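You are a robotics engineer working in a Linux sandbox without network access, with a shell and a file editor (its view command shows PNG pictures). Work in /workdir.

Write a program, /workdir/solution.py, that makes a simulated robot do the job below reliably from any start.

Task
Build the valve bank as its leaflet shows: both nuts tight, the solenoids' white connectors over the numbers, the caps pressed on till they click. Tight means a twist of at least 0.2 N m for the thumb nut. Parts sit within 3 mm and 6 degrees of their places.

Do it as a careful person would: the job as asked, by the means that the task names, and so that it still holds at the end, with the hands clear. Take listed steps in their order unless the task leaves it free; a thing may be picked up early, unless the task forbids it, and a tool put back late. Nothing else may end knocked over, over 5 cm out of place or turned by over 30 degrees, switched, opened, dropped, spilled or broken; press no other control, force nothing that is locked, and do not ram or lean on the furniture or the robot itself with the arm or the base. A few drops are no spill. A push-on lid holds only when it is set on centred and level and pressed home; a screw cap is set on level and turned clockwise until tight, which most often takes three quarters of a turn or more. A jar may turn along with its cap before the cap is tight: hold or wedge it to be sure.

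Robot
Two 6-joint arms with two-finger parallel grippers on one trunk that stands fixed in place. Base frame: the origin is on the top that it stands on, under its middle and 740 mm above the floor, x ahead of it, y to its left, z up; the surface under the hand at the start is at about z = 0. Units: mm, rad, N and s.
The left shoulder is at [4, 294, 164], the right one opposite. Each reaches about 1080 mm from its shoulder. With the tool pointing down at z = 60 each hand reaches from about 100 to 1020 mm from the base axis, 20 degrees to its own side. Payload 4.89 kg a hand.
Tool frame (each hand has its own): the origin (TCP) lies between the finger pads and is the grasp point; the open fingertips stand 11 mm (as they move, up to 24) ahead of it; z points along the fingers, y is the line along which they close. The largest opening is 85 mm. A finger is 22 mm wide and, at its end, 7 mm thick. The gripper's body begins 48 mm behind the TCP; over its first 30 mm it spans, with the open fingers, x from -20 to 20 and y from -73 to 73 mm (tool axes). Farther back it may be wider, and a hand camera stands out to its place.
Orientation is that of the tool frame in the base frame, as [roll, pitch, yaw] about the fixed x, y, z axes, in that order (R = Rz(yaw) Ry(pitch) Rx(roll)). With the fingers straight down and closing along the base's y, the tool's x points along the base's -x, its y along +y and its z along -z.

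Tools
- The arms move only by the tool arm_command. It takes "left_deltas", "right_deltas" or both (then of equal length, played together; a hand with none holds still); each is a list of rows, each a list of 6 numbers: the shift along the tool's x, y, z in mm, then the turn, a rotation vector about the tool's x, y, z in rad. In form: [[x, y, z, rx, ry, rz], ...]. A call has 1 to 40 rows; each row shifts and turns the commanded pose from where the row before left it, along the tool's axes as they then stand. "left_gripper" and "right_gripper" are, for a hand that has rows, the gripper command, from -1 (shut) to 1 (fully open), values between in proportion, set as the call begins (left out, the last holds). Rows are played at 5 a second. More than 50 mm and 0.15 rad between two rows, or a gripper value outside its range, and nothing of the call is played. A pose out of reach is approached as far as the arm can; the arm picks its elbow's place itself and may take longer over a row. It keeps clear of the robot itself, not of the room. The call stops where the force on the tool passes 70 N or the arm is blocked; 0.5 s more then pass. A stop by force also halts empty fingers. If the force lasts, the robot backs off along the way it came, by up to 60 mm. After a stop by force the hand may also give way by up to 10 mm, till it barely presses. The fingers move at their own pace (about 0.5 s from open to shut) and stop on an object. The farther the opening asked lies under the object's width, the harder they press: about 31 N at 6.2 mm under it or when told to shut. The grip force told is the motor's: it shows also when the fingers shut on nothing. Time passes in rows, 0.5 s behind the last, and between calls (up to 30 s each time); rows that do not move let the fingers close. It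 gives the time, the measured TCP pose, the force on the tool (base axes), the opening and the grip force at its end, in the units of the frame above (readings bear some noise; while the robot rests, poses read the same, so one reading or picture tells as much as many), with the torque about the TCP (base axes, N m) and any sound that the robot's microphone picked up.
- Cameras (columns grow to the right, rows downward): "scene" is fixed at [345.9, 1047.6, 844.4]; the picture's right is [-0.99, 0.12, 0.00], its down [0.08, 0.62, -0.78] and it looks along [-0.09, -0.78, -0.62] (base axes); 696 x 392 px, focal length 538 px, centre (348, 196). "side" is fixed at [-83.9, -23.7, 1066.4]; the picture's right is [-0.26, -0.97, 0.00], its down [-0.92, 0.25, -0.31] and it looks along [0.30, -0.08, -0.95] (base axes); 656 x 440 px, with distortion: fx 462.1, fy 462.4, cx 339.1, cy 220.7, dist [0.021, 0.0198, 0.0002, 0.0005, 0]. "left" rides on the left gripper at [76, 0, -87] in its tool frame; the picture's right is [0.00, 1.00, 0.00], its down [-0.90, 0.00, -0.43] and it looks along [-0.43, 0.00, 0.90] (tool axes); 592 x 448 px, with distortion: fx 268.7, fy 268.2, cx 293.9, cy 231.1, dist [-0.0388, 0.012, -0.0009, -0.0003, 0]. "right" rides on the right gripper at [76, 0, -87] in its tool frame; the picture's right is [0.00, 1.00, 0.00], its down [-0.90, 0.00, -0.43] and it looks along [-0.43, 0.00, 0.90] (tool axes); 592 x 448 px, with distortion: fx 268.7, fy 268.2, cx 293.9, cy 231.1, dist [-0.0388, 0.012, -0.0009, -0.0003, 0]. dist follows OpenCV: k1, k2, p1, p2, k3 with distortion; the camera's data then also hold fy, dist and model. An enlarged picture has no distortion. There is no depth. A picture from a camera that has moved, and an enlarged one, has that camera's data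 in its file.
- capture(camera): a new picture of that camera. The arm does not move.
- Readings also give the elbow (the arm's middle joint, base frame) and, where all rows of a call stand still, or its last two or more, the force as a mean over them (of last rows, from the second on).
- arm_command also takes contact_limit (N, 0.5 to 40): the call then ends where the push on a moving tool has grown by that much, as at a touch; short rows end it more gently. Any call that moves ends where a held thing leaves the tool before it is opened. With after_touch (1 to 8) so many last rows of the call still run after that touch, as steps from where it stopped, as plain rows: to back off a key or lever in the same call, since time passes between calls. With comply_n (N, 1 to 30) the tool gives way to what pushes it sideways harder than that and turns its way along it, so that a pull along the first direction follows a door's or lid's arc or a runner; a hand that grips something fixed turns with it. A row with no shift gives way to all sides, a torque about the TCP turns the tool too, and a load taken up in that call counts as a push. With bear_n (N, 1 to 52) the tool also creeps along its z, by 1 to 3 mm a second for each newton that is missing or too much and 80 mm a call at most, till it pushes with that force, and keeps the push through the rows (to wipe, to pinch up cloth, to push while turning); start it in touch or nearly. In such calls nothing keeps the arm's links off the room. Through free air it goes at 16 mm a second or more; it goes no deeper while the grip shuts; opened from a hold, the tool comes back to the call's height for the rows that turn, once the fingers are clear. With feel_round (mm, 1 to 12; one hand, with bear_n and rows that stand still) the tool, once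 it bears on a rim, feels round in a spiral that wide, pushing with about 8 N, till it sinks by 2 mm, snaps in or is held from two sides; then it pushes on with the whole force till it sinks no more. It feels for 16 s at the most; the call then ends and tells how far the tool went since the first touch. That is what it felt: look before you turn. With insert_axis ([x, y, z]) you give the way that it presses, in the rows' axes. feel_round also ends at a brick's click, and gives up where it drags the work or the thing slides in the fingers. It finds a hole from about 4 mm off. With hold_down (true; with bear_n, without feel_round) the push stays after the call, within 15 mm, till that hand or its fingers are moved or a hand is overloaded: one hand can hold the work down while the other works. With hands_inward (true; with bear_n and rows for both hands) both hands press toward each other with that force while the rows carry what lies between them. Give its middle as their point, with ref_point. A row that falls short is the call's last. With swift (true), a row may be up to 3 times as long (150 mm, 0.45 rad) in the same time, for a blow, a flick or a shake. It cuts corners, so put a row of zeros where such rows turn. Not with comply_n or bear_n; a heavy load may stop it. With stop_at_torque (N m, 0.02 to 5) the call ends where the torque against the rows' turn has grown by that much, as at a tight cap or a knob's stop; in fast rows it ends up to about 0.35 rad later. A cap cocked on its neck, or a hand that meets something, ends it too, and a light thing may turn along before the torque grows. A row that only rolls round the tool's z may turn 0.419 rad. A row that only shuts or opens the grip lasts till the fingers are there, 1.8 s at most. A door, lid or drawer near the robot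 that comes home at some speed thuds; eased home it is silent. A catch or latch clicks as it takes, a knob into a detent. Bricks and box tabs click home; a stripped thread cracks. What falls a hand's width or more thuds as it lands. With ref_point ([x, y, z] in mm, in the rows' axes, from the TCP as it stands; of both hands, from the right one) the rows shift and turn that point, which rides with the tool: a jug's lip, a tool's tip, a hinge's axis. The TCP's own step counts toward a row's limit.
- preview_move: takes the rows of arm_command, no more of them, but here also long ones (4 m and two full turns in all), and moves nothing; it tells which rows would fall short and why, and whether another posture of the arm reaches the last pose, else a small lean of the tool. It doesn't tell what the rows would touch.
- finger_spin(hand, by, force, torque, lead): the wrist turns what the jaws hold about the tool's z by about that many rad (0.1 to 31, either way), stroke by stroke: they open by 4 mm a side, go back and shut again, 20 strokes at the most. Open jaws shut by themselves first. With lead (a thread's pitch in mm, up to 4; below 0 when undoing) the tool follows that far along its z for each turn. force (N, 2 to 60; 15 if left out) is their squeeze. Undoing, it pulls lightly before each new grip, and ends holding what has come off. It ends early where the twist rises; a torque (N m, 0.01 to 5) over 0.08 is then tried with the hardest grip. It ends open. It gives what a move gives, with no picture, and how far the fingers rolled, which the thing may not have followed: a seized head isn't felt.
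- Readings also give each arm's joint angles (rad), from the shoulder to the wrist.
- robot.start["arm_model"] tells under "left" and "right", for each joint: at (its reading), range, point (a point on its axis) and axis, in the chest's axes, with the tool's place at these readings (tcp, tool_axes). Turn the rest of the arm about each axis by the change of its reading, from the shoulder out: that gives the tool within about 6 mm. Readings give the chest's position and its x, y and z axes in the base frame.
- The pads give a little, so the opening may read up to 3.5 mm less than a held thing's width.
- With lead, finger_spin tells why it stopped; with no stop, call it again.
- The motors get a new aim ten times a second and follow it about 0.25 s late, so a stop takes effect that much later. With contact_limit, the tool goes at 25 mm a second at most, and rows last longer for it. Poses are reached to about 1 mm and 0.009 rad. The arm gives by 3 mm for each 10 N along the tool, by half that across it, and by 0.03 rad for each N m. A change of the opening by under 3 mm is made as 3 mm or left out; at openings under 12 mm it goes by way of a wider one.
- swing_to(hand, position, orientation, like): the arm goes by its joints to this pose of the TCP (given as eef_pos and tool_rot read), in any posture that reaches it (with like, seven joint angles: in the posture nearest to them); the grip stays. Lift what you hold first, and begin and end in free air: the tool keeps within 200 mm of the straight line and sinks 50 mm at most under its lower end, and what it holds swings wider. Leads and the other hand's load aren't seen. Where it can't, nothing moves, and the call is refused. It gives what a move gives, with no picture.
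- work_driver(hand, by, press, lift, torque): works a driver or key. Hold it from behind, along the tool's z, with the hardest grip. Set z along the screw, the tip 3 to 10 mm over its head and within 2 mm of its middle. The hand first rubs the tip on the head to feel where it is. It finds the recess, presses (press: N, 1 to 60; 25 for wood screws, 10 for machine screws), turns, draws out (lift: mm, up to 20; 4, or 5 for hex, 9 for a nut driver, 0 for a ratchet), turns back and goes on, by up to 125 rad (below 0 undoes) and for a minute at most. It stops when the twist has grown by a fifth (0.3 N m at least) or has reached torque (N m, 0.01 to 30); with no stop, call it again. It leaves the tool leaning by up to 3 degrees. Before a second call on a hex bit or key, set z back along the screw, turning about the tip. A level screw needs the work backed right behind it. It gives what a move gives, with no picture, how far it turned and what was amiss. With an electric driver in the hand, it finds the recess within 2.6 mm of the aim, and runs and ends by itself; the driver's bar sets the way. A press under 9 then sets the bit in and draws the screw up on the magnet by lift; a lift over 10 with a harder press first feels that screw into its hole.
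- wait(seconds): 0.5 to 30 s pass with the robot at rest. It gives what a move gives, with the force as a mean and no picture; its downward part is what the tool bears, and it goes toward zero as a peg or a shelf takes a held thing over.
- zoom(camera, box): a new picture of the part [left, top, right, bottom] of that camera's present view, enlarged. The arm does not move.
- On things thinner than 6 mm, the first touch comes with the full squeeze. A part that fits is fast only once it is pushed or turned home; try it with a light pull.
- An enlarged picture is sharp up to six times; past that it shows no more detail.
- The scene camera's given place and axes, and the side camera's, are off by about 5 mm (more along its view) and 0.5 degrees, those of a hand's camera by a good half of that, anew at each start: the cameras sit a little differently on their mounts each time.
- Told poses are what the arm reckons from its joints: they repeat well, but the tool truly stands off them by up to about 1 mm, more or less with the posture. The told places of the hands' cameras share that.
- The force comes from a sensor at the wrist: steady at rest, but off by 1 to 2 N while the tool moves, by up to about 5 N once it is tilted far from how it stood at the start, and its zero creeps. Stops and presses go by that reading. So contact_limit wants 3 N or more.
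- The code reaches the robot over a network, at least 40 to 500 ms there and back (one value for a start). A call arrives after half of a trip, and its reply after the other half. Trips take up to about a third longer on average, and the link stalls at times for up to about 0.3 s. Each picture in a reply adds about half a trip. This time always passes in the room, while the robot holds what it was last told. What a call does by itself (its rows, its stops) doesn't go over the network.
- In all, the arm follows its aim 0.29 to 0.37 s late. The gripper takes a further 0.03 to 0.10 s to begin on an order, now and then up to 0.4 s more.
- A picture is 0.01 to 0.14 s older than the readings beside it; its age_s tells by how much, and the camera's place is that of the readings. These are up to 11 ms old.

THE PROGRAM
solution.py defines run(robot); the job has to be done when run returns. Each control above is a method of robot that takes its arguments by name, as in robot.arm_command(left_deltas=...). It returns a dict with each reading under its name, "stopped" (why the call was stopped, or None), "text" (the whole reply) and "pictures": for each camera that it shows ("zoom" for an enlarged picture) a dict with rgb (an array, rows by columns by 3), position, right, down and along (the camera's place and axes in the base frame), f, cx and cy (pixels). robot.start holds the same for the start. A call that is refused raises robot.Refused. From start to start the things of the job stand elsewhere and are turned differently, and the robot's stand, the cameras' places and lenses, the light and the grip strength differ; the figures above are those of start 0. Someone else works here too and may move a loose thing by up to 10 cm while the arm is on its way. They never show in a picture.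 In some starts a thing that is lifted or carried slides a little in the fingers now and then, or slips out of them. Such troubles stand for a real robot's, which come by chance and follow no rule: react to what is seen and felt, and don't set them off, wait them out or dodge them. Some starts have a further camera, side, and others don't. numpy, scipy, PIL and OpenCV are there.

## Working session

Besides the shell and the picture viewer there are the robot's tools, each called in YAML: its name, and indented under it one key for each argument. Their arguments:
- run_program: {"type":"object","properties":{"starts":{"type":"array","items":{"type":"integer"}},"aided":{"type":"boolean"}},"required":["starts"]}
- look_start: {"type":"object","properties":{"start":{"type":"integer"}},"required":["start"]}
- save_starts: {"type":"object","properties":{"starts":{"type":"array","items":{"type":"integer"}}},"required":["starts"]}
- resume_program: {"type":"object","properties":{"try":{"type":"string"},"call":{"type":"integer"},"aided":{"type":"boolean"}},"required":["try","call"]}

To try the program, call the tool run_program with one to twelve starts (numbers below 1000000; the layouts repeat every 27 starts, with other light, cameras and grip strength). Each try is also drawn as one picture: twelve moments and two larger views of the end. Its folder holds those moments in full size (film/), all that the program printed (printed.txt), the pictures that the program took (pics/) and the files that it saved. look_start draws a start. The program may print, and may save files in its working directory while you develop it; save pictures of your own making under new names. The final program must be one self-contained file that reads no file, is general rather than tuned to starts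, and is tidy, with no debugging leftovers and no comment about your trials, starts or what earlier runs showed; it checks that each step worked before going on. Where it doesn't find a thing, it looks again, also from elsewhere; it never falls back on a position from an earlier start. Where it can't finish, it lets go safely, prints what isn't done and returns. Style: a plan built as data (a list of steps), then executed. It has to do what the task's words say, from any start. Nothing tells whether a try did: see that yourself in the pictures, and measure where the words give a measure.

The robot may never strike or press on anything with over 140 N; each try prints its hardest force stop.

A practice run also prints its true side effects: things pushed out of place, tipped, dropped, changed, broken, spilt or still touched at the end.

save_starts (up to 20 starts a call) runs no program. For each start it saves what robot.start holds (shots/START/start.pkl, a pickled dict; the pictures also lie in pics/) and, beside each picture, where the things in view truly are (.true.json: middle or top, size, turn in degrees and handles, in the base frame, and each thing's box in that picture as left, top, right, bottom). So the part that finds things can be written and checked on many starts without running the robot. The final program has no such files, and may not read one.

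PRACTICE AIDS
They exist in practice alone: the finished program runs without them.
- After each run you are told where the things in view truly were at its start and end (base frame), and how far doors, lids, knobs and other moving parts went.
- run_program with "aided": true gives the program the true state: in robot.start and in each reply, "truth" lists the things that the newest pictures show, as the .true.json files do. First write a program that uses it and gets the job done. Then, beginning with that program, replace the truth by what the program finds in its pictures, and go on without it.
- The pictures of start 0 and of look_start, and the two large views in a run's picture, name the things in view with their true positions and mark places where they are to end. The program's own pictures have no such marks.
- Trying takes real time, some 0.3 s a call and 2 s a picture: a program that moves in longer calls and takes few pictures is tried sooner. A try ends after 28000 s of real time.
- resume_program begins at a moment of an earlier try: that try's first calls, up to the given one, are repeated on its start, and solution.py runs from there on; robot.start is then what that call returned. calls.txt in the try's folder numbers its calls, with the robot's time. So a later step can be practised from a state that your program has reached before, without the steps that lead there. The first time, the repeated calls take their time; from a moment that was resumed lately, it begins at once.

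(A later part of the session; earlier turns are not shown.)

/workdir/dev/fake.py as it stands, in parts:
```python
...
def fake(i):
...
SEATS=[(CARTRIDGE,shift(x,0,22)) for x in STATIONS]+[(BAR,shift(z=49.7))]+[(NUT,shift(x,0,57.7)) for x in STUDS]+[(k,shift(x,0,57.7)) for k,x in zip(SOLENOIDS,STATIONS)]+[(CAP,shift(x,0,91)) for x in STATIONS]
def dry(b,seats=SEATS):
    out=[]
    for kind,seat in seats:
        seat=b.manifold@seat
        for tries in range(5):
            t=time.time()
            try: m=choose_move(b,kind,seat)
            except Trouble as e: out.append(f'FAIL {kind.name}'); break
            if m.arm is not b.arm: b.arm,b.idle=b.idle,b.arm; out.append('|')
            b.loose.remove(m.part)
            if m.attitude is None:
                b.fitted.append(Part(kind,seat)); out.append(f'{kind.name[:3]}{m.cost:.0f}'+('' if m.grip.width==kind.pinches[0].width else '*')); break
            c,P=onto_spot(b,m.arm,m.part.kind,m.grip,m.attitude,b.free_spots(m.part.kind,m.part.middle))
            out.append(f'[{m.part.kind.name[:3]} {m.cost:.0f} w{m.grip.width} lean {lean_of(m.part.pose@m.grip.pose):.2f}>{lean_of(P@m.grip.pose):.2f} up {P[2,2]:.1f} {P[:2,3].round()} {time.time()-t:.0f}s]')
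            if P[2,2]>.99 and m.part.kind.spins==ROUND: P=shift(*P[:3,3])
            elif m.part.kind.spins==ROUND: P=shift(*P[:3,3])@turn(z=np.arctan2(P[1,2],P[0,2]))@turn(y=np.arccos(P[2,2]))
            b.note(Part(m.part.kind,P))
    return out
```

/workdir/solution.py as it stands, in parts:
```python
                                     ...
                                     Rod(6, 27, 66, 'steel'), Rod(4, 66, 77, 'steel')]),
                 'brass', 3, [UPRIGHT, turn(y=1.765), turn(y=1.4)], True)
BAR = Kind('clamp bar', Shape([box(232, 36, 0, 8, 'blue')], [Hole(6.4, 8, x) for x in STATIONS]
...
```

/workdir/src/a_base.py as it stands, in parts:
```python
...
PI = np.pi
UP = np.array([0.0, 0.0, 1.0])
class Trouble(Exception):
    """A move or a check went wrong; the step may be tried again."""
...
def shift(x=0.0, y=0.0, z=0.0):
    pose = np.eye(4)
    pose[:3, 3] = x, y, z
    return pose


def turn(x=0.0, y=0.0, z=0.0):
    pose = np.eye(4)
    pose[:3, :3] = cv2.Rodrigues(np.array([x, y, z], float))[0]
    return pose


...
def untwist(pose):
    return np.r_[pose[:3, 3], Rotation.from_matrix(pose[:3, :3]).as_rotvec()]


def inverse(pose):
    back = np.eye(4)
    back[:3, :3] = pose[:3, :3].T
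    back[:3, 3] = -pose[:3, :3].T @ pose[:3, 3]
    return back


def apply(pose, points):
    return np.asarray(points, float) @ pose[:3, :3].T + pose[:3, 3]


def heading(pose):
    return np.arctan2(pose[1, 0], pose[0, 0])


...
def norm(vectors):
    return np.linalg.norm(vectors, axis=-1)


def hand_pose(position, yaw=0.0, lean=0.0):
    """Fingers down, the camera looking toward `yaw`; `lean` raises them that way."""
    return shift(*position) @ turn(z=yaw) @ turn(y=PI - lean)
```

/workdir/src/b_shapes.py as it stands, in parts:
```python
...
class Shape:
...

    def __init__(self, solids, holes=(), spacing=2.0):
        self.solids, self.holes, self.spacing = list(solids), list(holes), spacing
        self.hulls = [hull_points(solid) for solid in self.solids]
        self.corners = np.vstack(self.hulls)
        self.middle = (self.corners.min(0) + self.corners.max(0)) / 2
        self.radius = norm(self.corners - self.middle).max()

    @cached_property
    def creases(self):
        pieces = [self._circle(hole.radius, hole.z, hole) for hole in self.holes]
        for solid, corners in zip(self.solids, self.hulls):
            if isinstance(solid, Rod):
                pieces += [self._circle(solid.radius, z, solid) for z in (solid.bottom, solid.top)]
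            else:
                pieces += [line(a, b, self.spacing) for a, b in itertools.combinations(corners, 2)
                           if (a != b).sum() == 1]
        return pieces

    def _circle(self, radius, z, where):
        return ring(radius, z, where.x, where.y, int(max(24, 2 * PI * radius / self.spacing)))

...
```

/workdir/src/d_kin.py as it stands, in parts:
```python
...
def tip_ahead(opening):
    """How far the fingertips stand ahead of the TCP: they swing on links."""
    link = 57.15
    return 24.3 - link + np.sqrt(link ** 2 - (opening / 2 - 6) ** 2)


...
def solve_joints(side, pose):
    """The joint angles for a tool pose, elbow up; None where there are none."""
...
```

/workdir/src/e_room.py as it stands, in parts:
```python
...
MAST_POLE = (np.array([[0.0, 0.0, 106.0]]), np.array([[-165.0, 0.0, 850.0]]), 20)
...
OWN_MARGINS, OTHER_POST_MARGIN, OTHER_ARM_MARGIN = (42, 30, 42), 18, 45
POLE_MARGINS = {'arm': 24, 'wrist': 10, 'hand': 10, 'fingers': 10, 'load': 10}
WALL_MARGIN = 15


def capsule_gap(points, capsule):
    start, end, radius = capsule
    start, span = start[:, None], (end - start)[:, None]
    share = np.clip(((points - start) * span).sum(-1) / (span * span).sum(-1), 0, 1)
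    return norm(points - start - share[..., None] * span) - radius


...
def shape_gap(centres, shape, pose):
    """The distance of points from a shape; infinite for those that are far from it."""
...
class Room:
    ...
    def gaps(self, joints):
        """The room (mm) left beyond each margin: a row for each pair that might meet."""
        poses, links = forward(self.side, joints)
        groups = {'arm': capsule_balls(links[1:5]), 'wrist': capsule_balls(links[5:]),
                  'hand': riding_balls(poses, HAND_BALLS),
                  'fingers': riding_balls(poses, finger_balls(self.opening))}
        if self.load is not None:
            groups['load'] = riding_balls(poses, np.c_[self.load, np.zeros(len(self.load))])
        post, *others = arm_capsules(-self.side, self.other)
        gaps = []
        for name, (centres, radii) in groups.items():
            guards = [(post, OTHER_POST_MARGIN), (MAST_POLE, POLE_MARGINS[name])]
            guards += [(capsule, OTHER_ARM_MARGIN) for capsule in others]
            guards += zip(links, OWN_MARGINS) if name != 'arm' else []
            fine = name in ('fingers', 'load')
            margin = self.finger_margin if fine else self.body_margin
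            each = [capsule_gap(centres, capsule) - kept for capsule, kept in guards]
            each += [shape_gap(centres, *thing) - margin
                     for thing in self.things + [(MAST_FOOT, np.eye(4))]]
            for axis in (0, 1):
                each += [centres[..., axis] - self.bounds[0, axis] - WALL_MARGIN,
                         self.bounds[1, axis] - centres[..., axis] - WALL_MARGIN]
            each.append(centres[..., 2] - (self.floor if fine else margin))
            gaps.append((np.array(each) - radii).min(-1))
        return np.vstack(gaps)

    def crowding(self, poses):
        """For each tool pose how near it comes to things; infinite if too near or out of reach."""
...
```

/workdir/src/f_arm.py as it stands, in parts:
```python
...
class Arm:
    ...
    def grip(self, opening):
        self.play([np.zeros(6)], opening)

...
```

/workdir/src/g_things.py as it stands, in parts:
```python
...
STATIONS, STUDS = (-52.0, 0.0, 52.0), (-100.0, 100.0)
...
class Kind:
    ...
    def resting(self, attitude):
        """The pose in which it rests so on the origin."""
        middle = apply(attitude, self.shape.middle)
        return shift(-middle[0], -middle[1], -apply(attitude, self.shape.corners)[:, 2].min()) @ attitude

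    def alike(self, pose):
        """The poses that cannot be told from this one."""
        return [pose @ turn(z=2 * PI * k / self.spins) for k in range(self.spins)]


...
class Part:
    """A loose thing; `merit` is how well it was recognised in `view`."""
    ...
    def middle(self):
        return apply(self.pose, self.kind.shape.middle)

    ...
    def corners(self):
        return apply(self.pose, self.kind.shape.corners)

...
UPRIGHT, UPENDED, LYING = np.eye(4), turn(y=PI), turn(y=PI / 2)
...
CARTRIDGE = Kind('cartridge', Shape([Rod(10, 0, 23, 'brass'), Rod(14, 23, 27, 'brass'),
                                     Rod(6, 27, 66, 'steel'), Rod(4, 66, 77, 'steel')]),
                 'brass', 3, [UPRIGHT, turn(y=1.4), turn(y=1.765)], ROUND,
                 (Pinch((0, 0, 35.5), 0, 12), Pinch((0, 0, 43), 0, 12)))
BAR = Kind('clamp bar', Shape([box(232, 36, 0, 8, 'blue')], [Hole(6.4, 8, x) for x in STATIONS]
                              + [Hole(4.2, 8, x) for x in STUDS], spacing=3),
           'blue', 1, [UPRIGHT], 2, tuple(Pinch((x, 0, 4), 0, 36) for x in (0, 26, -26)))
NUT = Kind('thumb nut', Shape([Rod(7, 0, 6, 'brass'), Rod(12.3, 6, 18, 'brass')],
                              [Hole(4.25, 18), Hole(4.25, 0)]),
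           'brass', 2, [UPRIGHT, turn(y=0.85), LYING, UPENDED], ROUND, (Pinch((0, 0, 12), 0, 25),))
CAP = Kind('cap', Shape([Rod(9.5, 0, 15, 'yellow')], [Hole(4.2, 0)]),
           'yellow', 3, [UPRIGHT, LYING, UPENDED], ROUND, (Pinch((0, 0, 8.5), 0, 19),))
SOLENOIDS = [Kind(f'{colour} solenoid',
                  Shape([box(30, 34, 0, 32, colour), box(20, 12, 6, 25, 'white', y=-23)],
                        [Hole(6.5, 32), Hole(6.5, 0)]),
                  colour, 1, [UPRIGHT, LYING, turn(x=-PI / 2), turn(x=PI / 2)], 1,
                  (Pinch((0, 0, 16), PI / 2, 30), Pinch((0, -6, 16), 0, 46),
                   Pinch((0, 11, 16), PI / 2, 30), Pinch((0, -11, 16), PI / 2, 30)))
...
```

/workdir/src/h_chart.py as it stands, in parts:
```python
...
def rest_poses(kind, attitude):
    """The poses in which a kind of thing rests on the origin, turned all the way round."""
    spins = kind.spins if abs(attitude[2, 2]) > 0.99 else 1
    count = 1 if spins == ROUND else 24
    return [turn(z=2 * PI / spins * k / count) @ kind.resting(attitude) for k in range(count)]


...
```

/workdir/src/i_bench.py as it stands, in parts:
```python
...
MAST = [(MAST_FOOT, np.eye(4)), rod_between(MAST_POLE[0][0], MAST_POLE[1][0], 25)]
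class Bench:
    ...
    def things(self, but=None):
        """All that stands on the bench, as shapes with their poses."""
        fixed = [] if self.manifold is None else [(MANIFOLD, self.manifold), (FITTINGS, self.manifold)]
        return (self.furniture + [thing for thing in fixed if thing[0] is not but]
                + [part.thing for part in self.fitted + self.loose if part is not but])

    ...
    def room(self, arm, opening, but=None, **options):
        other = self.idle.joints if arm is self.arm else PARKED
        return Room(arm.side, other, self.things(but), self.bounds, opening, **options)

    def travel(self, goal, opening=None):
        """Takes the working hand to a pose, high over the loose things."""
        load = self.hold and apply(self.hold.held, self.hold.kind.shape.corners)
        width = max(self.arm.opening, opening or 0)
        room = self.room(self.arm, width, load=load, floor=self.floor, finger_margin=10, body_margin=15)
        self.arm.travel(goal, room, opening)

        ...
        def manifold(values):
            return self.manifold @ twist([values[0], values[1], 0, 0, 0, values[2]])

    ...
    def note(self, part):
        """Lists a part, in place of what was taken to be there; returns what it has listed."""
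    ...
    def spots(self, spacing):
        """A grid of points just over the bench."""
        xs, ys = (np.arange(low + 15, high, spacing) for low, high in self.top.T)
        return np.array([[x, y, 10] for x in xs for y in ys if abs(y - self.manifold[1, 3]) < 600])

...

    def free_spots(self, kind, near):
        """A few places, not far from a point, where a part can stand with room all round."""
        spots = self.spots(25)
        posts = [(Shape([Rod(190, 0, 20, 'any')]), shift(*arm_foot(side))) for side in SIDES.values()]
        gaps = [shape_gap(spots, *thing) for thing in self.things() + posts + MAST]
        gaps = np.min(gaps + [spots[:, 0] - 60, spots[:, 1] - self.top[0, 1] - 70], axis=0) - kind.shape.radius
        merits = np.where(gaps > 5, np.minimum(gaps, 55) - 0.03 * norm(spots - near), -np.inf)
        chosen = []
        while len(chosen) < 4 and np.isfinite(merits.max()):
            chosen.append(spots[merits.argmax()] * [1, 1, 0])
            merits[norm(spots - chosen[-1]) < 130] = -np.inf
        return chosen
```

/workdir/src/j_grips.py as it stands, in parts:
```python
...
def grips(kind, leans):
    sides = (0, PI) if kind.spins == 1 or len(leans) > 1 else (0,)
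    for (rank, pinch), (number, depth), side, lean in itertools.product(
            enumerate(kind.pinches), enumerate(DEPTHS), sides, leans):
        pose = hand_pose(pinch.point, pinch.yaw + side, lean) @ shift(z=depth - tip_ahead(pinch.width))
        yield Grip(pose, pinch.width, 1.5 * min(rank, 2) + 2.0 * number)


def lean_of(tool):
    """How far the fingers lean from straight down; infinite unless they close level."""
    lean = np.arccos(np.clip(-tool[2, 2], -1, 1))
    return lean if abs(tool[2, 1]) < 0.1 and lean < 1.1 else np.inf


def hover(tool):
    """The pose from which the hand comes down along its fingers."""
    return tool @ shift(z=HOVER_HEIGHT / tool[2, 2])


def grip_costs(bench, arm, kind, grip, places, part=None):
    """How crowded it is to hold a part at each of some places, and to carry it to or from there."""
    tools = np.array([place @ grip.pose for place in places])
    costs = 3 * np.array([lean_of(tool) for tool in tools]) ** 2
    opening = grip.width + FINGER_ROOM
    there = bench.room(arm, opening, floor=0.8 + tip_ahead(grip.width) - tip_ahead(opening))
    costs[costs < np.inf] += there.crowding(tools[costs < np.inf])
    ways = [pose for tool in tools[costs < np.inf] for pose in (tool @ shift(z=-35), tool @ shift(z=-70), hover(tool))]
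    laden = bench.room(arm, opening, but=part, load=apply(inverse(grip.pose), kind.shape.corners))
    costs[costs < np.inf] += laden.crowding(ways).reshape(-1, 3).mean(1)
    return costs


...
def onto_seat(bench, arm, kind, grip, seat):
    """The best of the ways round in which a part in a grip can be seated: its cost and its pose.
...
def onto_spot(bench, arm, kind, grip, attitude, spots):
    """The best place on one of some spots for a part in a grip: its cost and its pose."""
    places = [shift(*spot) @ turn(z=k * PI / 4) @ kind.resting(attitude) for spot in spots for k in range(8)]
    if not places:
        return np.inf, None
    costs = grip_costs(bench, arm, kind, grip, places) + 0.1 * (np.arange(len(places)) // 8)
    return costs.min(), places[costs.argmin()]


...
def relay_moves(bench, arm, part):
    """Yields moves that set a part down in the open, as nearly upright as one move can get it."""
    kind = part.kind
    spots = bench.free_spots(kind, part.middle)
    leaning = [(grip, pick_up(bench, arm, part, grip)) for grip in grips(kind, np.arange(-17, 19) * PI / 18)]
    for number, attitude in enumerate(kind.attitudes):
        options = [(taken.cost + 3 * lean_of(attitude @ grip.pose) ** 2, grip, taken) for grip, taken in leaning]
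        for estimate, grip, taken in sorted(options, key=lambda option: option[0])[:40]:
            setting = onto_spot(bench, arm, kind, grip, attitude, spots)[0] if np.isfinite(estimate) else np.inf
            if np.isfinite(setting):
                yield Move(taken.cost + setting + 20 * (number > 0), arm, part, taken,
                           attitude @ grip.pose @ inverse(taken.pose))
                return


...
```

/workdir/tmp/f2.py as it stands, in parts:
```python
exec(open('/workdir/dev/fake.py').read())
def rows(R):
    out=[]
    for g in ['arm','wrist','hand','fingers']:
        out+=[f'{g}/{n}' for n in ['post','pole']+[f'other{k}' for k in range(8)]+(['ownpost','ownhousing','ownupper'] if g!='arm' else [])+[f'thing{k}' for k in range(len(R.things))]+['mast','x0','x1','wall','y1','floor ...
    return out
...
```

```bash
cd /workdir && cat > tmp/f3.py <<'E'
exec(open('/workdir/tmp/f2.py').read().split('for i in range(27)')[0])
def why(b,p,leans):
    for arm in (b.arm,b.idle):
        out=[]
        for g in grips(p.kind,leans):
            R=b.room(arm,g.width+10); N=rows(R); R2=b.room(arm,g.width+10,but=p,load=apply(inverse(g.pose),p.kind.shape.corners))
            for pl in p.kind.alike(p.pose):
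                T=pl@g.pose
                if lean_of(T)>9: continue
                Q=[solve_joints(arm.side,x) for x in (T,T@shift(z=-35),T@shift(z=-70),hover(T))]
                if any(q is None for q in Q): continue
                G=R.gaps(Q); k=np.unravel_index(G.argmin(),G.shape); G2=R2.gaps(Q[1:]); 
                out.append((round(min(G.min(),G2.min()),1),round(G.min()),N[k[0]],int(k[1]),g.width,round(lean_of(T),2),round(G2.min()),[int(x) for x in np.unravel_index(G2.argmin(),G2.shape)],len(G2)))
        print('  ',arm.name,sorted(out)[::-1][:3])
for i,name in((1,'clamp bar'),(19,'red solenoid'),(22,'thumb nut')):
    b=fake(i); print(i,b.manifold[:2,3],[(k,p.kind.name[:5],p.middle[:2].round().tolist()) for k,p in enumerate(b.loose,4)])
    for p in b.loose:
        if p.kind.name==name: print(p.middle,heading(p.pose),b.free_spots(p.kind,p.middle)); why(b,p,np.arange(-7,8)*PI/18)
b=fake(22)
for x in STUDS: print([onto_seat(b,a,NUT,next(grips(NUT,[0])),b.manifold@shift(x,0,57.7))[0] for a in(b.arm,b.idle)])
E
python3 tmp/f3.py
```

```text
1 [254.  -3.] [(4, 'cartr', [306.0, 152.0]), (5, 'cartr', [164.0, 65.0]), (6, 'cartr', [241.0, 301.0]), (7, 'clamp', [120.0, 229.0]), (8, 'bar r', [120.0, 229.0]), (9, 'red s', [247.0, -360.0]), (10, 'black', [373.0, -222.0]), (11, 'green', [344.0, -342.0]), (12, 'thumb', [177.0, -242.0]), (13, 'thumb', [296.0, -298.0]), (14, 'cap', [378.0, -14.0]), (15, 'cap', [324.0, -84.0]), (16, 'cap', [394.0, -77.0]), (17, 'rack', [327.0, 297.0])]
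[120. 229.  18.] -0.9599310885968813 [array([320., 596.,   0.])]
   right [(np.float64(3.0), 3, 'fingers/thing7', 0, 36, np.float64(0.87), 10, [156, 0], 177), (np.float64(3.0), 3, 'fingers/thing7', 0, 36, np.float64(0.87), 10, [156, 0], 177), (np.float64(3.0), 3, 'fingers/thing7', 0, 36, np.float64(0.87), 10, [156, 0], 177)]
   left [(np.float64(3.0), 3, 'fingers/thing7', 0, 36, np.float64(0.87), 8, [151, 0], 177), (np.float64(3.0), 3, 'fingers/thing7', 0, 36, np.float64(0.87), 8, [151, 0], 177), (np.float64(3.0), 3, 'fingers/thing7', 0, 36, np.float64(0.87), 8, [151, 0], 177)]
19 [254.  -3.] [(4, 'cartr', [347.0, 132.0]), (5, 'cartr', [138.0, 65.0]), (6, 'cartr', [183.0, 156.0]), (7, 'clamp', [256.0, 277.0]), (8, 'bar r', [256.0, 277.0]), (9, 'red s', [225.0, -536.0]), (10, 'black', [360.0, -59.0]), (11, 'green', [374.0, -462.0]), (12, 'thumb', [149.0, -278.0]), (13, 'thumb', [112.0, -141.0]), (14, 'cap', [397.0, 67.0]), (15, 'cap', [194.0, -409.0]), (16, 'cap', [265.0, -395.0]), (17, 'rack', [327.0, 297.0])]
[ 225. -536.   16.] -1.2915436464758039 [array([ 345., -329.,    0.]), array([ 245., -229.,    0.]), array([345., 471.,   0.]), array([295., 596.,   0.])]
   right [(np.float64(-9.3), -9, 'wrist/wall', 3, 30, np.float64(0.35), -9, [66, 2], 177), (np.float64(-9.3), -9, 'wrist/wall', 3, 30, np.float64(0.35), -9, [66, 2], 177), (np.float64(-9.5), -9, 'fingers/wall', 0, 30, np.float64(0.35), -9, [66, 2], 177)]
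   left [(np.float64(-8.2), -8, 'arm/pole', 0, 46, np.float64(0.52), -3, [105, 2], 177), (np.float64(-8.4), -8, 'arm/pole', 0, 46, np.float64(0.52), -3, [105, 2], 177), (np.float64(-8.7), -9, 'arm/pole', 0, 46, np.float64(0.52), -4, [1, 0], 177)]
22 [254. -53.] [(4, 'cartr', [71.0, 166.0]), (5, 'cartr', [407.0, 291.0]), (6, 'cartr', [342.0, 118.0]), (7, 'clamp', [240.0, 219.0]), (8, 'bar r', [240.0, 219.0]), (9, 'red s', [393.0, -272.0]), (10, 'black', [362.0, -162.0]), (11, 'green', [375.0, -370.0]), (12, 'thumb', [246.0, -430.0]), (13, 'cap', [431.0, -331.0]), (14, 'cap', [370.0, 10.0]), (15, 'cap', [199.0, -262.0]), (16, 'rack', [327.0, 247.0])]
[ 246. -430.    9.] -1.7453292519943295 [array([ 320., -479.,    0.]), array([ 295., -304.,    0.]), array([ 145., -179.,    0.]), array([145., -29.,   0.])]
   right [(np.float64(3.4), 3, 'fingers/thing12', 0, 25, np.float64(0.87), 22, [171, 0], 172), (np.float64(3.4), 3, 'fingers/thing12', 0, 25, np.float64(0.87), 22, [171, 0], 172), (np.float64(3.4), 3, 'fingers/thing12', 0, 25, np.float64(0.87), 22, [171, 0], 172)]
   left [(np.float64(3.4), 3, 'fingers/thing12', 0, 25, np.float64(0.87), 10, [46, 0], 172), (np.float64(3.4), 3, 'fingers/thing12', 0, 25, np.float64(0.87), 10, [46, 0], 172), (np.float64(3.3), 3, 'fingers/thing12', 0, 25, np.float64(0.7), 27, [171, 0], 172)]
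[np.float64(0.36845258971918377), np.float64(0.5553696944245217)]
[np.float64(0.5903295775951611), np.float64(0.5395156094065152)]
```

```bash
cd /workdir && python3 - <<'E'
def sub(f,a,b):
    s=open(f).read(); assert s.count(a)>=1,(f,a); open(f,'w').write(s.replace(a,b,1))
f='src/e_room.py'
sub(f,"WALL_MARGIN = 15\n","")
sub(f,"POLE_MARGINS = {'arm': 24, 'wrist': 10, 'hand': 10, 'fingers': 10, 'load': 10}","POLE_MARGIN, POLE_ARM_MARGIN = 10, 24")
sub(f,"(MAST_POLE, POLE_MARGINS[name])]","(MAST_POLE, POLE_ARM_MARGIN if name == 'arm' else POLE_MARGIN)]")
sub(f,"each = [capsule_gap(centres, capsule) - kept for capsule, kept in guards]","each = [capsule_gap(centres, capsule) - (self.body_margin if name == 'load' else kept)\n                    for capsule, kept in guards]")
sub(f,"""                each += [centres[..., axis] - self.bounds[0, axis] - WALL_MARGIN,
                         self.bounds[1, axis] - centres[..., axis] - WALL_MARGIN]""","""                each += [centres[..., axis] - self.bounds[0, axis] - margin,
                         self.bounds[1, axis] - centres[..., axis] - margin]""")
sub('src/b_shapes.py','''    def _circle(self''','''    @cached_property
    def skin(self):
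        """Points all over it."""
        return np.vstack([self.corners[::1 + len(self.corners) // 40]] + [points[::6] for points, _ in self.creases])

    def _circle(self''')
sub('src/g_things.py',"[UPRIGHT, turn(y=1.4), turn(y=1.765)]","[UPRIGHT, turn(y=1.765), turn(y=1.4)]")
f='src/i_bench.py'
sub(f,"apply(self.hold.held, self.hold.kind.shape.corners)","apply(self.hold.held, self.hold.kind.shape.skin)")
sub(f,"""        gaps = np.min(gaps + [spots[:, 0] - 60, spots[:, 1] - self.top[0, 1] - 70], axis=0) - kind.shape.radius
        merits = np.where(gaps > 5, np.minimum(gaps, 55) - 0.03 * norm(spots - near), -np.inf)""","""        gaps += [spots[:, 0] - 60, 500 - np.abs(spots[:, 1] - self.manifold[1, 3])]
        gaps = np.min(gaps, axis=0)
        merits = np.where(gaps > 35, np.minimum(gaps, 80) - 0.03 * norm(spots - near), -np.inf)""")
sub(f,'''def free_spots(self, kind, near):''','''def free_spots(self, near):''')
f='src/j_grips.py'
sub(f,"apply(inverse(grip.pose), kind.shape.corners))","apply(inverse(grip.pose), kind.shape.skin))")
sub(f,"bench.free_spots(kind, part.middle)","bench.free_spots(part.middle)")
sub(f,"""    if not places:
        return np.inf, None
""","""    things = bench.things() + MAST
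    places = [place for place in places
              if min(shape_gap(apply(place, kind.shape.skin), *thing).min() for thing in things) > 12]
    if not places:
        return np.inf, None
""")
sub(f," + 0.1 * (np.arange(len(places)) // 8)"," + 0.01 * np.arange(len(places))")
sub('dev/fake.py',"b.free_spots(m.part.kind,m.part.middle)","b.free_spots(m.part.middle)")
E
cat > tmp/f4.py <<'E'
exec(open('/workdir/dev/fake.py').read())
if sys.argv[1]=='0':
  for i in (1,19,25,2,21,23):
    t=time.time(); o=dry(fake(i)); print(i,' '.join(o),round(time.time()-t),flush=True)
else:
  for kind in (CARTRIDGE,NUT,CAP,SOLENOIDS[0],BAR):
    for att in kind.attitudes:
      for yaw in (.3,2.):
        b=fake(4); b.loose=[p for p in b.loose if p.kind is not kind]; spot=b.free_spots(np.array([300,-200,0]))[0]
        if kind is BAR: spot=np.array([140,30,0]); b.loose=[]
        b.note(Part(kind,shift(*spot)@turn(z=yaw)@kind.resting(att)))
        print(kind.name,untwist(att)[3:].round(1),yaw,' '.join(dry(b,[s for s in SEATS if s[0] is kind][:1])),flush=True)
E
export OMP_NUM_THREADS=1; timeout 560 python3 tmp/f4.py 0 >tmp/o0 2>&1 & timeout 560 python3 tmp/f4.py 1; wait; cat tmp/o0
```

```text
cartridge [0. 0. 0.] 0.3 car2
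cartridge [0. 0. 0.] 2.0 car2
cartridge [0.  1.8 0. ] 0.3 [car 24 w12 lean 0.02>0.02 up -0.2 [ 343. -206.] 3s] [car 24 w12 lean 0.02>0.02 up -0.2 [ 343. -206.] 3s] [car 24 w12 lean 0.02>0.02 up -0.2 [ 343. -206.] 3s] [car 24 w12 lean 0.02>0.02 up -0.2 [ 343. -206.] 3s] [car 24 w12 lean 0.02>0.02 up -0.2 [ 343. -206.] 4s]
cartridge [0.  1.8 0. ] 2.0 [car 11 w12 lean 0.72>1.05 up 1.0 [ 370. -179.] 4s] car2
cartridge [0.  1.4 0. ] 0.3 [car 24 w12 lean 0.17>0.19 up -0.2 [ 397. -206.] 3s] [car 13 w12 lean 0.72>1.05 up 1.0 [ 370. -179.] 3s] car2
cartridge [0.  1.4 0. ] 2.0 [car 6 w12 lean 0.53>0.87 up 1.0 [ 370. -179.] 2s] car2
thumb nut [0. 0. 0.] 0.3 thu2
thumb nut [0. 0. 0.] 2.0 thu2
thumb nut [0.  0.8 0. ] 0.3 [thu 4 w25 lean 0.15>0.70 up 1.0 [ 370. -354.] 1s] thu2
thumb nut [0.  0.8 0. ] 2.0 [thu 4 w25 lean 0.33>0.52 up 1.0 [ 370. -354.] 1s] thu2
thumb nut [0.  1.6 0. ] 0.3 [thu 24 w25 lean 0.17>0.55 up 0.7 [ 370. -347.] 2s] [thu 4 w25 lean 0.33>0.52 up 1.0 [ 370. -354.] 1s] thu2
thumb nut [0.  1.6 0. ] 2.0 [thu 8 w25 lean 0.70>0.87 up 1.0 [ 370. -354.] 1s] thu2
thumb nut [0.  3.1 0. ] 0.3 [thu 24 w25 lean 0.00>0.00 up -1.0 [ 370. -354.] 2s] [thu 24 w25 lean 0.00>0.00 up -1.0 [ 370. -354.] 2s] [thu 24 w25 lean 0.00>0.00 up -1.0 [ 370. -354.] 2s] [thu 24 w25 lean 0.00>0.00 up -1.0 [ 370. -354.] 2s] [thu 24 w25 lean 0.00>0.00 up -1.0 [ 370. -354.] 2s]
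thumb nut [0.  3.1 0. ] 2.0 [thu 24 w25 lean 0.00>0.00 up -1.0 [ 370. -354.] 2s] [thu 24 w25 lean 0.00>0.00 up -1.0 [ 370. -354.] 2s] [thu 24 w25 lean 0.00>0.00 up -1.0 [ 370. -354.] 2s] [thu 24 w25 lean 0.00>0.00 up -1.0 [ 370. -354.] 2s] [thu 24 w25 lean 0.00>0.00 up -1.0 [ 370. -354.] 2s]
cap [0. 0. 0.] 0.3 cap2
cap [0. 0. 0.] 2.0 cap2
cap [0.  1.6 0. ] 0.3 [cap 22 w19 lean 0.00>0.00 up 0.0 [ 362. -179.] 2s] [cap 22 w19 lean 0.00>0.00 up 0.0 [ 362. -179.] 2s] [cap 22 w19 lean 0.00>0.00 up 0.0 [ 362. -179.] 2s] [cap 22 w19 lean 0.00>0.00 up 0.0 [ 362. -179.] 2s] [cap 22 w19 lean 0.00>0.00 up 0.0 [ 362. -179.] 2s]
cap [0.  1.6 0. ] 2.0 [cap 12 w19 lean 0.87>0.70 up 1.0 [ 370. -179.] 3s] cap2
cap [0.  3.1 0. ] 0.3 [cap 24 w19 lean 0.00>0.00 up -1.0 [ 370. -179.] 3s] [cap 24 w19 lean 0.00>0.00 up -1.0 [ 370. -179.] 3s] [cap 24 w19 lean 0.00>0.00 up -1.0 [ 370. -179.] 3s] [cap 24 w19 lean 0.00>0.00 up -1.0 [ 370. -179.] 3s] [cap 24 w19 lean 0.00>0.00 up -1.0 [ 370. -179.] 3s]
cap [0.  3.1 0. ] 2.0 [cap 24 w19 lean 0.00>0.00 up -1.0 [ 370. -179.] 3s] [cap 24 w19 lean 0.00>0.00 up -1.0 [ 370. -179.] 3s] [cap 24 w19 lean 0.00>0.00 up -1.0 [ 370. -179.] 3s] [cap 24 w19 lean 0.00>0.00 up -1.0 [ 370. -179.] 3s] [cap 24 w19 lean 0.00>0.00 up -1.0 [ 370. -179.] 3s]
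red solenoid [0. 0. 0.] 0.3 red2
red solenoid [0. 0. 0.] 2.0 red2
red solenoid [0.  1.6 0. ] 0.3 [red 23 w46 lean 0.00>0.00 up 0.0 [ 354. -223.] 1s] [red 23 w46 lean 0.00>0.00 up 0.0 [ 354. -223.] 1s] [red 23 w46 lean 0.00>0.00 up 0.0 [ 354. -223.] 1s] [red 23 w46 lean 0.00>0.00 up 0.0 [ 354. -223.] 1s] [red 23 w46 lean 0.00>0.00 up 0.0 [ 354. -223.] 1s]
red solenoid [0.  1.6 0. ] 2.0 [red 10 w46 lean 0.70>0.87 up 1.0 [364. -79.] 1s] red2
red solenoid [-1.6 -0.  -0. ] 0.3 [red 7 w30 lean 0.70>0.87 up 1.0 [ 370. -235.] 1s] red2
red solenoid [-1.6 -0.  -0. ] 2.0 | [red 8 w30 lean 0.70>0.87 up 1.0 [ 376. -229.] 2s] red1
red solenoid [1.6 0.  0. ] 0.3 [red 21 w30 lean 0.00>0.00 up 0.0 [ 359. -218.] 4s] [red 21 w30 lean 0.00>0.00 up 0.0 [ 359. -218.] 3s] [red 21 w30 lean 0.00>0.00 up 0.0 [ 359. -218.] 3s] [red 21 w30 lean 0.00>0.00 up 0.0 [ 359. -218.] 3s] [red 21 w30 lean 0.00>0.00 up 0.0 [ 359. -218.] 3s]
red solenoid [1.6 0.  0. ] 2.0 [red 21 w30 lean 0.00>0.00 up 0.0 [ 359. -218.] 2s] [red 21 w30 lean 0.00>0.00 up 0.0 [ 359. -218.] 3s] [red 21 w30 lean 0.00>0.00 up 0.0 [ 359. -218.] 3s] [red 21 w30 lean 0.00>0.00 up 0.0 [ 359. -218.] 2s] [red 21 w30 lean 0.00>0.00 up 0.0 [ 359. -218.] 3s]
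clamp bar [0. 0. 0.] 0.3 FAIL clamp bar
clamp bar [0. 0. 0.] 2.0 cla8
1 car2 car2 car2 cla4 thu3 | thu4 red4 bla4 gre4* cap3 cap3 cap4 5
19 car2 car2 car2 cla4 | thu4 thu2 | [red 7 w30 lean 0.35>0.35 up 1.0 [ 345. -348.] 1s] red4 bla4 gre4* cap3 | cap5 cap6 6
25 car2 car2 [car 24 w12 lean 0.02>0.02 up -0.2 [343.  69.] 3s] [car 24 w12 lean 0.02>0.02 up -0.2 [343.  69.] 4s] [car 24 w12 lean 0.02>0.02 up -0.2 [343.  69.] 4s] [car 24 w12 lean 0.02>0.02 up -0.2 [343.  69.] 4s] [car 24 w12 lean 0.02>0.02 up -0.2 [343.  69.] 4s] cla4 thu3 thu3 red4* bla3 [gre 3 w30 lean 0.35>0.35 up 1.0 [ 370. -373.] 1s] gre3* cap3 cap3 | cap4 23
2 car2 car3 [car 11 w12 lean 0.72>1.05 up 1.0 [ 320. -279.] 4s] car2 cla4 thu4 [thu 5 w25 lean 0.52>0.52 up 1.0 [ 320. -279.] 1s] thu3 red4 | bla6* gre5 cap3 cap3 cap3 10
21 car2 car2 [car 12 w12 lean 0.72>1.05 up 1.0 [ 145. -154.] 4s] car2 cla4 thu3 [thu 5 w25 lean 0.52>0.52 up 1.0 [ 320. -329.] 1s] thu3 red4 bla4 gre5* cap3 [cap 3 w19 lean 0.17>0.17 up 1.0 [ 370. -379.] 1s] cap3 [cap 5 w19 lean 0.35>0.35 up 1.0 [ 320. -504.] 1s] cap3 12
23 car2 car2 car6 cla4 thu3 [thu 3 w25 lean 0.35>0.35 up 1.0 [ 320. -504.] 1s] thu3 [red 5 w46 lean 0.35>0.35 up 1.0 [191. 125.] 1s] red4 bla4 gre5* cap3 cap4 [cap 6 w19 lean 0.35>0.35 up 1.0 [ 370. -504.] 1s] cap3 7
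```

```bash
cd /workdir && cat > src/j_grips.py <<'E'


# ---------------------------------------------------------------- choosing how to take a part

PINCH_DEPTH, PAD_WIDTH, TIP_CLEARANCE = 5.5, 22.0, 1.7
FINGER_ROOM, HOVER_HEIGHT = 10.0, 110.0
LEANS = np.arange(-17, 19) * PI / 18
# A grip's pose is the tool's in the part's frame. A move takes a part from its `place` to its
# seat or, if it names an attitude, to a free spot, where it is set down that way up.
Grip = namedtuple('Grip', 'pose width cost')
Move = namedtuple('Move', 'cost arm part place grip attitude')
cost = attrgetter('cost')


def lean_of(tool):
    """How far the fingers lean from straight down; infinite unless they close level."""
    lean = np.arccos(np.clip(-tool[2, 2], -1, 1))
    return lean if abs(tool[2, 1]) < 0.1 and lean < 1.1 else np.inf


def hover(tool):
    """The pose from which the hand comes down along its fingers."""
    return tool @ shift(z=HOVER_HEIGHT / tool[2, 2])


def grips(kind, attitudes, leans):
    """Yields the grips that keep the fingertips off the bench with the part in these attitudes."""
    for (rank, pinch), side, lean in itertools.product(enumerate(kind.pinches), (0, PI), leans):
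        tip = tip_ahead(pinch.width)
        pose = deepest = hand_pose(pinch.point, pinch.yaw + side, lean) @ shift(z=PINCH_DEPTH - tip)
        leaning = sum(lean_of(attitude @ pose) ** 2 for attitude in attitudes)
        if np.isfinite(leaning) and (side == 0 or lean != 0 or kind.spins == 1):
            for up in [attitude[2, :3] for attitude in attitudes]:
                lowest = (apply(pose, [[x * PAD_WIDTH / 2, 0, tip] for x in (-1, 1)]) @ up).min()
                pose = shift(*up * max((kind.shape.corners @ up).min() + TIP_CLEARANCE - lowest, 0)) @ pose
            drawn_back = -(inverse(deepest) @ pose)[2, 3]
            if drawn_back < 8.5:
                yield Grip(pose, pinch.width, 1.5 * min(rank, 2) + 0.5 * drawn_back + 3 * leaning)


def grip_costs(bench, arm, kind, grip, places, part=None):
    """How crowded it is to hold a part at each of some places, and to carry it to or from there."""
    tools = np.array([place @ grip.pose for place in places])
    opening = grip.width + FINGER_ROOM
    costs = bench.room(arm, opening, floor=-1).crowding(tools)
    ways = [pose for tool in tools[costs < np.inf]
            for pose in (tool @ shift(z=-35), tool @ shift(z=-70), hover(tool))]
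    laden = bench.room(arm, opening, but=part, load=apply(inverse(grip.pose), kind.shape.skin))
    costs[costs < np.inf] += laden.crowding(ways).reshape(-1, 3).mean(1)
    return costs


def pick_up(bench, arm, part, grip):
    """The best of the ways round in which a grip can take a part: its cost and the part's pose."""
    places = part.kind.alike(part.pose)
    costs = grip.cost + grip_costs(bench, arm, part.kind, grip, places, part)
    costs += [0.25 * norm(untwist(inverse(arm.pose) @ place @ grip.pose)[3:]) for place in places]
    return costs.min(), places[costs.argmin()]


def onto_seat(bench, arm, kind, grip, seat):
    """The best of the ways round in which a part in a grip can be seated: its cost and its pose.

    A nut needs room for whole turns, and begins where the wrist has a long turn ahead.
    """
    places = kind.alike(seat)
    costs = grip_costs(bench, arm, kind, grip, places)
    joints = [solve_joints(arm.side, place @ grip.pose) for place in places]
    rolls = np.array([np.nan if each is None else arm.side * each[5] for each in joints])
    if kind is NUT:
        is_free = np.isfinite(costs).sum() >= len(costs) - 2 and np.isfinite(costs[np.abs(rolls) < PI]).all()
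        costs += 2 * np.nan_to_num(np.abs(rolls - 2.5)) if is_free else np.inf
    else:
        costs += 0.1 * np.nan_to_num(np.abs(rolls))
    return costs.min(), places[costs.argmin()]


def righting_costs(bench, arm, kind, places):
    """How crowded it would be to take a lying part again from over its top, to stand it up."""
    poses = [hand_pose(apply(place, kind.shape.middle) + 25 * (UP + place[:3, 2]),
                       np.arctan2(place[1, 2], place[0, 2]), -0.8) for place in places]
    return np.minimum(bench.room(arm, 45, body_margin=20).crowding(poses), 10)


def onto_spot(bench, arm, kind, grip, attitude, spots):
    """The best place on one of some spots for a part in a grip: its cost and its pose."""
    things = bench.things() + MAST
    places = [shift(*spot) @ turn(z=k * PI / 4) @ kind.resting(attitude) for spot in spots for k in range(8)]
    places = [place for place in places
              if min(shape_gap(apply(place, kind.shape.skin), *thing).min() for thing in things) > 12]
    if not places:
        return np.inf, None
    costs = grip_costs(bench, arm, kind, grip, places) + 0.01 * np.arange(len(places))
    if abs(attitude[2, 2]) < 0.9:
        costs += righting_costs(bench, arm, kind, places)
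    return costs.min(), places[costs.argmin()]


def direct_moves(bench, arm, parts, seat):
    """Yields the moves that take one of some standing parts straight to a seat."""
    kind = parts[0].kind
    for grip in grips(kind, [UPRIGHT], [0.0]):
        takes = [(part, *pick_up(bench, arm, part, grip)) for part in parts if part.pose[2, 2] > 0.99]
        if any(np.isfinite(taking) for _, taking, _ in takes):
            seating, _ = onto_seat(bench, arm, kind, grip, seat)
            yield from (Move(taking + seating, arm, part, place, grip, None) for part, taking, place in takes)


def relay_moves(bench, arm, part):
    """Yields a move that sets a part down in the open, as nearly upright as one move can get it."""
    kind, spots = part.kind, bench.free_spots(part.middle)
    for number, attitude in enumerate(kind.attitudes):
        takes = [(*pick_up(bench, arm, part, grip), grip) for grip in grips(kind, [part.pose, attitude], LEANS)]
        for taking, place, grip in sorted(takes, key=lambda take: take[0]):
            setting = onto_spot(bench, arm, kind, grip, attitude, spots)[0] if np.isfinite(taking) else np.inf
            if np.isfinite(setting):
                yield Move(taking + setting + 20 * number, arm, part, place, grip, attitude)
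                return


def choose_move(bench, kind, seat):
    """The next move toward seating a part of a kind; a neighbour's, if that is in its way."""
    parts = sorted((part for part in bench.loose if part.kind is kind), key=attrgetter('merit'))[::-1]
    if not parts:
        raise Trouble(f'no {kind.name} is to be seen')
    parts = parts[:kind.count - sum(part.kind is kind for part in bench.fitted)]
    neighbours = [other for other in bench.loose if other.kind.pinches and other not in parts
                  and min(norm(part.corners - other.middle).min() for part in parts) < 100]
    rounds = [lambda arm: direct_moves(bench, arm, parts, seat)]
    rounds += [lambda arm, part=part: relay_moves(bench, arm, part) for part in parts + neighbours]
    for moves_of in rounds:
        moves = list(moves_of(bench.arm))
        if not any(move.cost < 10 for move in moves):
            moves += [move._replace(cost=move.cost + 3) for move in moves_of(bench.idle)]
        if any(np.isfinite(move.cost) for move in moves):
            return min(moves, key=cost)
    raise Trouble(f'neither hand can get at a {kind.name}')
E
python3 - <<'E'
def sub(f,a,b):
    s=open(f).read(); assert s.count(a)>=1,(f,a); open(f,'w').write(s.replace(a,b,1))
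sub('src/g_things.py','''        """The poses that cannot be told from this one."""
        return [pose @ turn(z=2 * PI * k / self.spins) for k in range(self.spins)]''','''        """The poses, turned about the upright, that cannot be told from this one."""
        spins = self.spins if abs(pose[2, 2]) > 0.99 else 1
        return [pose @ turn(z=2 * PI * k / spins) for k in range(spins)]''')
sub('src/h_chart.py',"spins = kind.spins if abs(attitude[2, 2]) > 0.99 else 1","spins = len(kind.alike(attitude))")
sub('dev/fake.py',"lean_of(m.part.pose@m.grip.pose)","lean_of(m.place@m.grip.pose)")
E
export OMP_NUM_THREADS=1; timeout 560 python3 tmp/f4.py 0 >tmp/o0 2>&1 & timeout 560 python3 tmp/f4.py 1 | cut -c1-260; wait; cat tmp/o0
```

```text
cartridge [0. 0. 0.] 0.3 car2
cartridge [0. 0. 0.] 2.0 car2
cartridge [0.  1.8 0. ] 0.3 [car 24 w12 lean 0.02>0.02 up -0.2 [ 370. -217.] 1s] [car 9 w12 lean 0.89>0.87 up 1.0 [ 370. -179.] 0s] car2
cartridge [0.  1.8 0. ] 2.0 [car 10 w12 lean 0.72>1.05 up 1.0 [ 370. -179.] 0s] car2
cartridge [0.  1.4 0. ] 0.3 [car 24 w12 lean 0.17>0.19 up -0.2 [ 370. -217.] 1s] [car 9 w12 lean 0.89>0.87 up 1.0 [ 370. -179.] 0s] car2
cartridge [0.  1.4 0. ] 2.0 [car 6 w12 lean 0.53>0.87 up 1.0 [ 370. -179.] 0s] car2
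thumb nut [0. 0. 0.] 0.3 thu2
thumb nut [0. 0. 0.] 2.0 thu2
thumb nut [0.  0.8 0. ] 0.3 [thu 4 w25 lean 0.15>0.70 up 1.0 [ 370. -354.] 0s] thu2
thumb nut [0.  0.8 0. ] 2.0 [thu 3 w25 lean 0.33>0.52 up 1.0 [ 370. -354.] 0s] thu2
thumb nut [0.  1.6 0. ] 0.3 [thu 24 w25 lean 0.17>0.55 up 0.7 [ 370. -186.] 0s] [thu 3 w25 lean 0.33>0.52 up 1.0 [ 370. -354.] 0s] thu2
thumb nut [0.  1.6 0. ] 2.0 [thu 9 w25 lean 0.52>1.05 up 1.0 [ 370. -354.] 0s] thu2
thumb nut [0.  3.1 0. ] 0.3 [thu 51 w25 lean 0.87>0.70 up 0.0 [ 370. -188.] 0s] [thu 9 w25 lean 0.52>1.05 up 1.0 [ 370. -354.] 0s] thu2
thumb nut [0.  3.1 0. ] 2.0 [thu 51 w25 lean 0.87>0.70 up 0.0 [ 370. -188.] 0s] [thu 9 w25 lean 0.52>1.05 up 1.0 [ 370. -354.] 0s] thu2
cap [0. 0. 0.] 0.3 cap1
cap [0. 0. 0.] 2.0 cap1
cap [0.  1.6 0. ] 0.3 [cap 23 w19 lean 0.00>0.00 up 0.0 [ 370. -172.] 0s] [cap 11 w19 lean 0.52>1.05 up 1.0 [ 395. -404.] 0s] cap2
cap [0.  1.6 0. ] 2.0 [cap 11 w19 lean 0.52>1.05 up 1.0 [ 395. -404.] 0s] cap2
cap [0.  3.1 0. ] 0.3 [cap 42 w19 lean 0.52>1.05 up 0.0 [ 395. -396.] 1s] [cap 23 w19 lean 0.00>0.00 up 0.0 [ 370. -172.] 0s] [cap 11 w19 lean 0.52>1.05 up 1.0 [ 395. -404.] 0s] cap2
cap [0.  3.1 0. ] 2.0 [cap 41 w19 lean 0.52>1.05 up 0.0 [ 395. -396.] 1s] [cap 23 w19 lean 0.00>0.00 up 0.0 [ 370. -172.] 0s] [cap 11 w19 lean 0.52>1.05 up 1.0 [ 395. -404.] 0s] cap2
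red solenoid [0. 0. 0.] 0.3 red2
red solenoid [0. 0. 0.] 2.0 red1
red solenoid [0.  1.6 0. ] 0.3 [red 23 w46 lean 0.00>0.00 up 0.0 [ 364. -245.] 1s] [red 10 w46 lean 0.70>0.87 up 1.0 [364. -79.] 0s] red2
red solenoid [0.  1.6 0. ] 2.0 [red 10 w46 lean 0.70>0.87 up 1.0 [364. -79.] 0s] red2
red solenoid [-1.6 -0.  -0. ] 0.3 [red 6 w30 lean 0.70>0.87 up 1.0 [ 370. -235.] 0s] red2
red solenoid [-1.6 -0.  -0. ] 2.0 | [red 9 w30 lean 0.70>0.87 up 1.0 [ 376. -229.] 1s] red1
red solenoid [1.6 0.  0. ] 0.3 [red 62 w30 lean 0.00>0.00 up 0.0 [ 370. -245.] 2s] [red 7 w30 lean 0.70>0.87 up 1.0 [370. -85.] 0s] red2
red solenoid [1.6 0.  0. ] 2.0 [red 61 w30 lean 0.00>0.00 up 0.0 [ 370. -245.] 1s] [red 7 w30 lean 0.70>0.87 up 1.0 [370. -85.] 0s] red2
clamp bar [0. 0. 0.] 0.3 FAIL clamp bar
clamp bar [0. 0. 0.] 2.0 cla6
1 car2 car2 car2 cla5 thu3 | thu5 red4 bla4 gre3* cap3 cap3 cap3 2
19 car2 car2 car2 cla5 | thu5 thu2 | [red 7 w30 lean 0.35>0.35 up 1.0 [ 345. -348.] 0s] red4* bla4 gre4* cap3 | cap6 cap6 2
25 car2 car2 [car 25 w12 lean 0.02>0.02 up -0.2 [145.   8.] 1s] [car 10 w12 lean 0.72>1.05 up 1.0 [370. -54.] 1s] car2 cla5 thu3 thu3 red4* bla4 [gre 3 w30 lean 0.35>0.35 up 1.0 [ 370. -373.] 0s] gre4* cap3 cap3 | cap6 3
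2 car2 car3 [car 10 w12 lean 0.72>1.05 up 1.0 [ 320. -279.] 1s] car2 cla5 thu4 [thu 5 w25 lean 0.52>0.52 up 1.0 [ 320. -279.] 0s] thu3 red4 | bla7* gre4 cap3 cap3 cap3 2
21 car2 car2 [car 11 w12 lean 0.72>1.05 up 1.0 [ 145. -154.] 1s] car2 cla5 thu3 [thu 5 w25 lean 0.52>0.52 up 1.0 [ 320. -329.] 0s] thu3 red4 bla4 gre5* cap3 [cap 4 w19 lean 0.35>0.35 up 1.0 [ 320. -504.] 0s] cap3 [cap 3 w19 lean 0.17>0.17 up 1.0 [ 370. -379.] 1s] cap3 3
23 car2 car2 [car 2 w12 lean 0.17>0.17 up 1.0 [220. 146.] 1s] car2 cla5 thu3 [thu 3 w25 lean 0.35>0.35 up 1.0 [ 320. -504.] 0s] thu3 [red 4 w46 lean 0.35>0.35 up 1.0 [191. 125.] 0s] red4 bla4 gre5* cap3 cap4 [cap 4 w19 lean 0.35>0.35 up 1.0 [ 370. -504.] 0s] cap3 4
```

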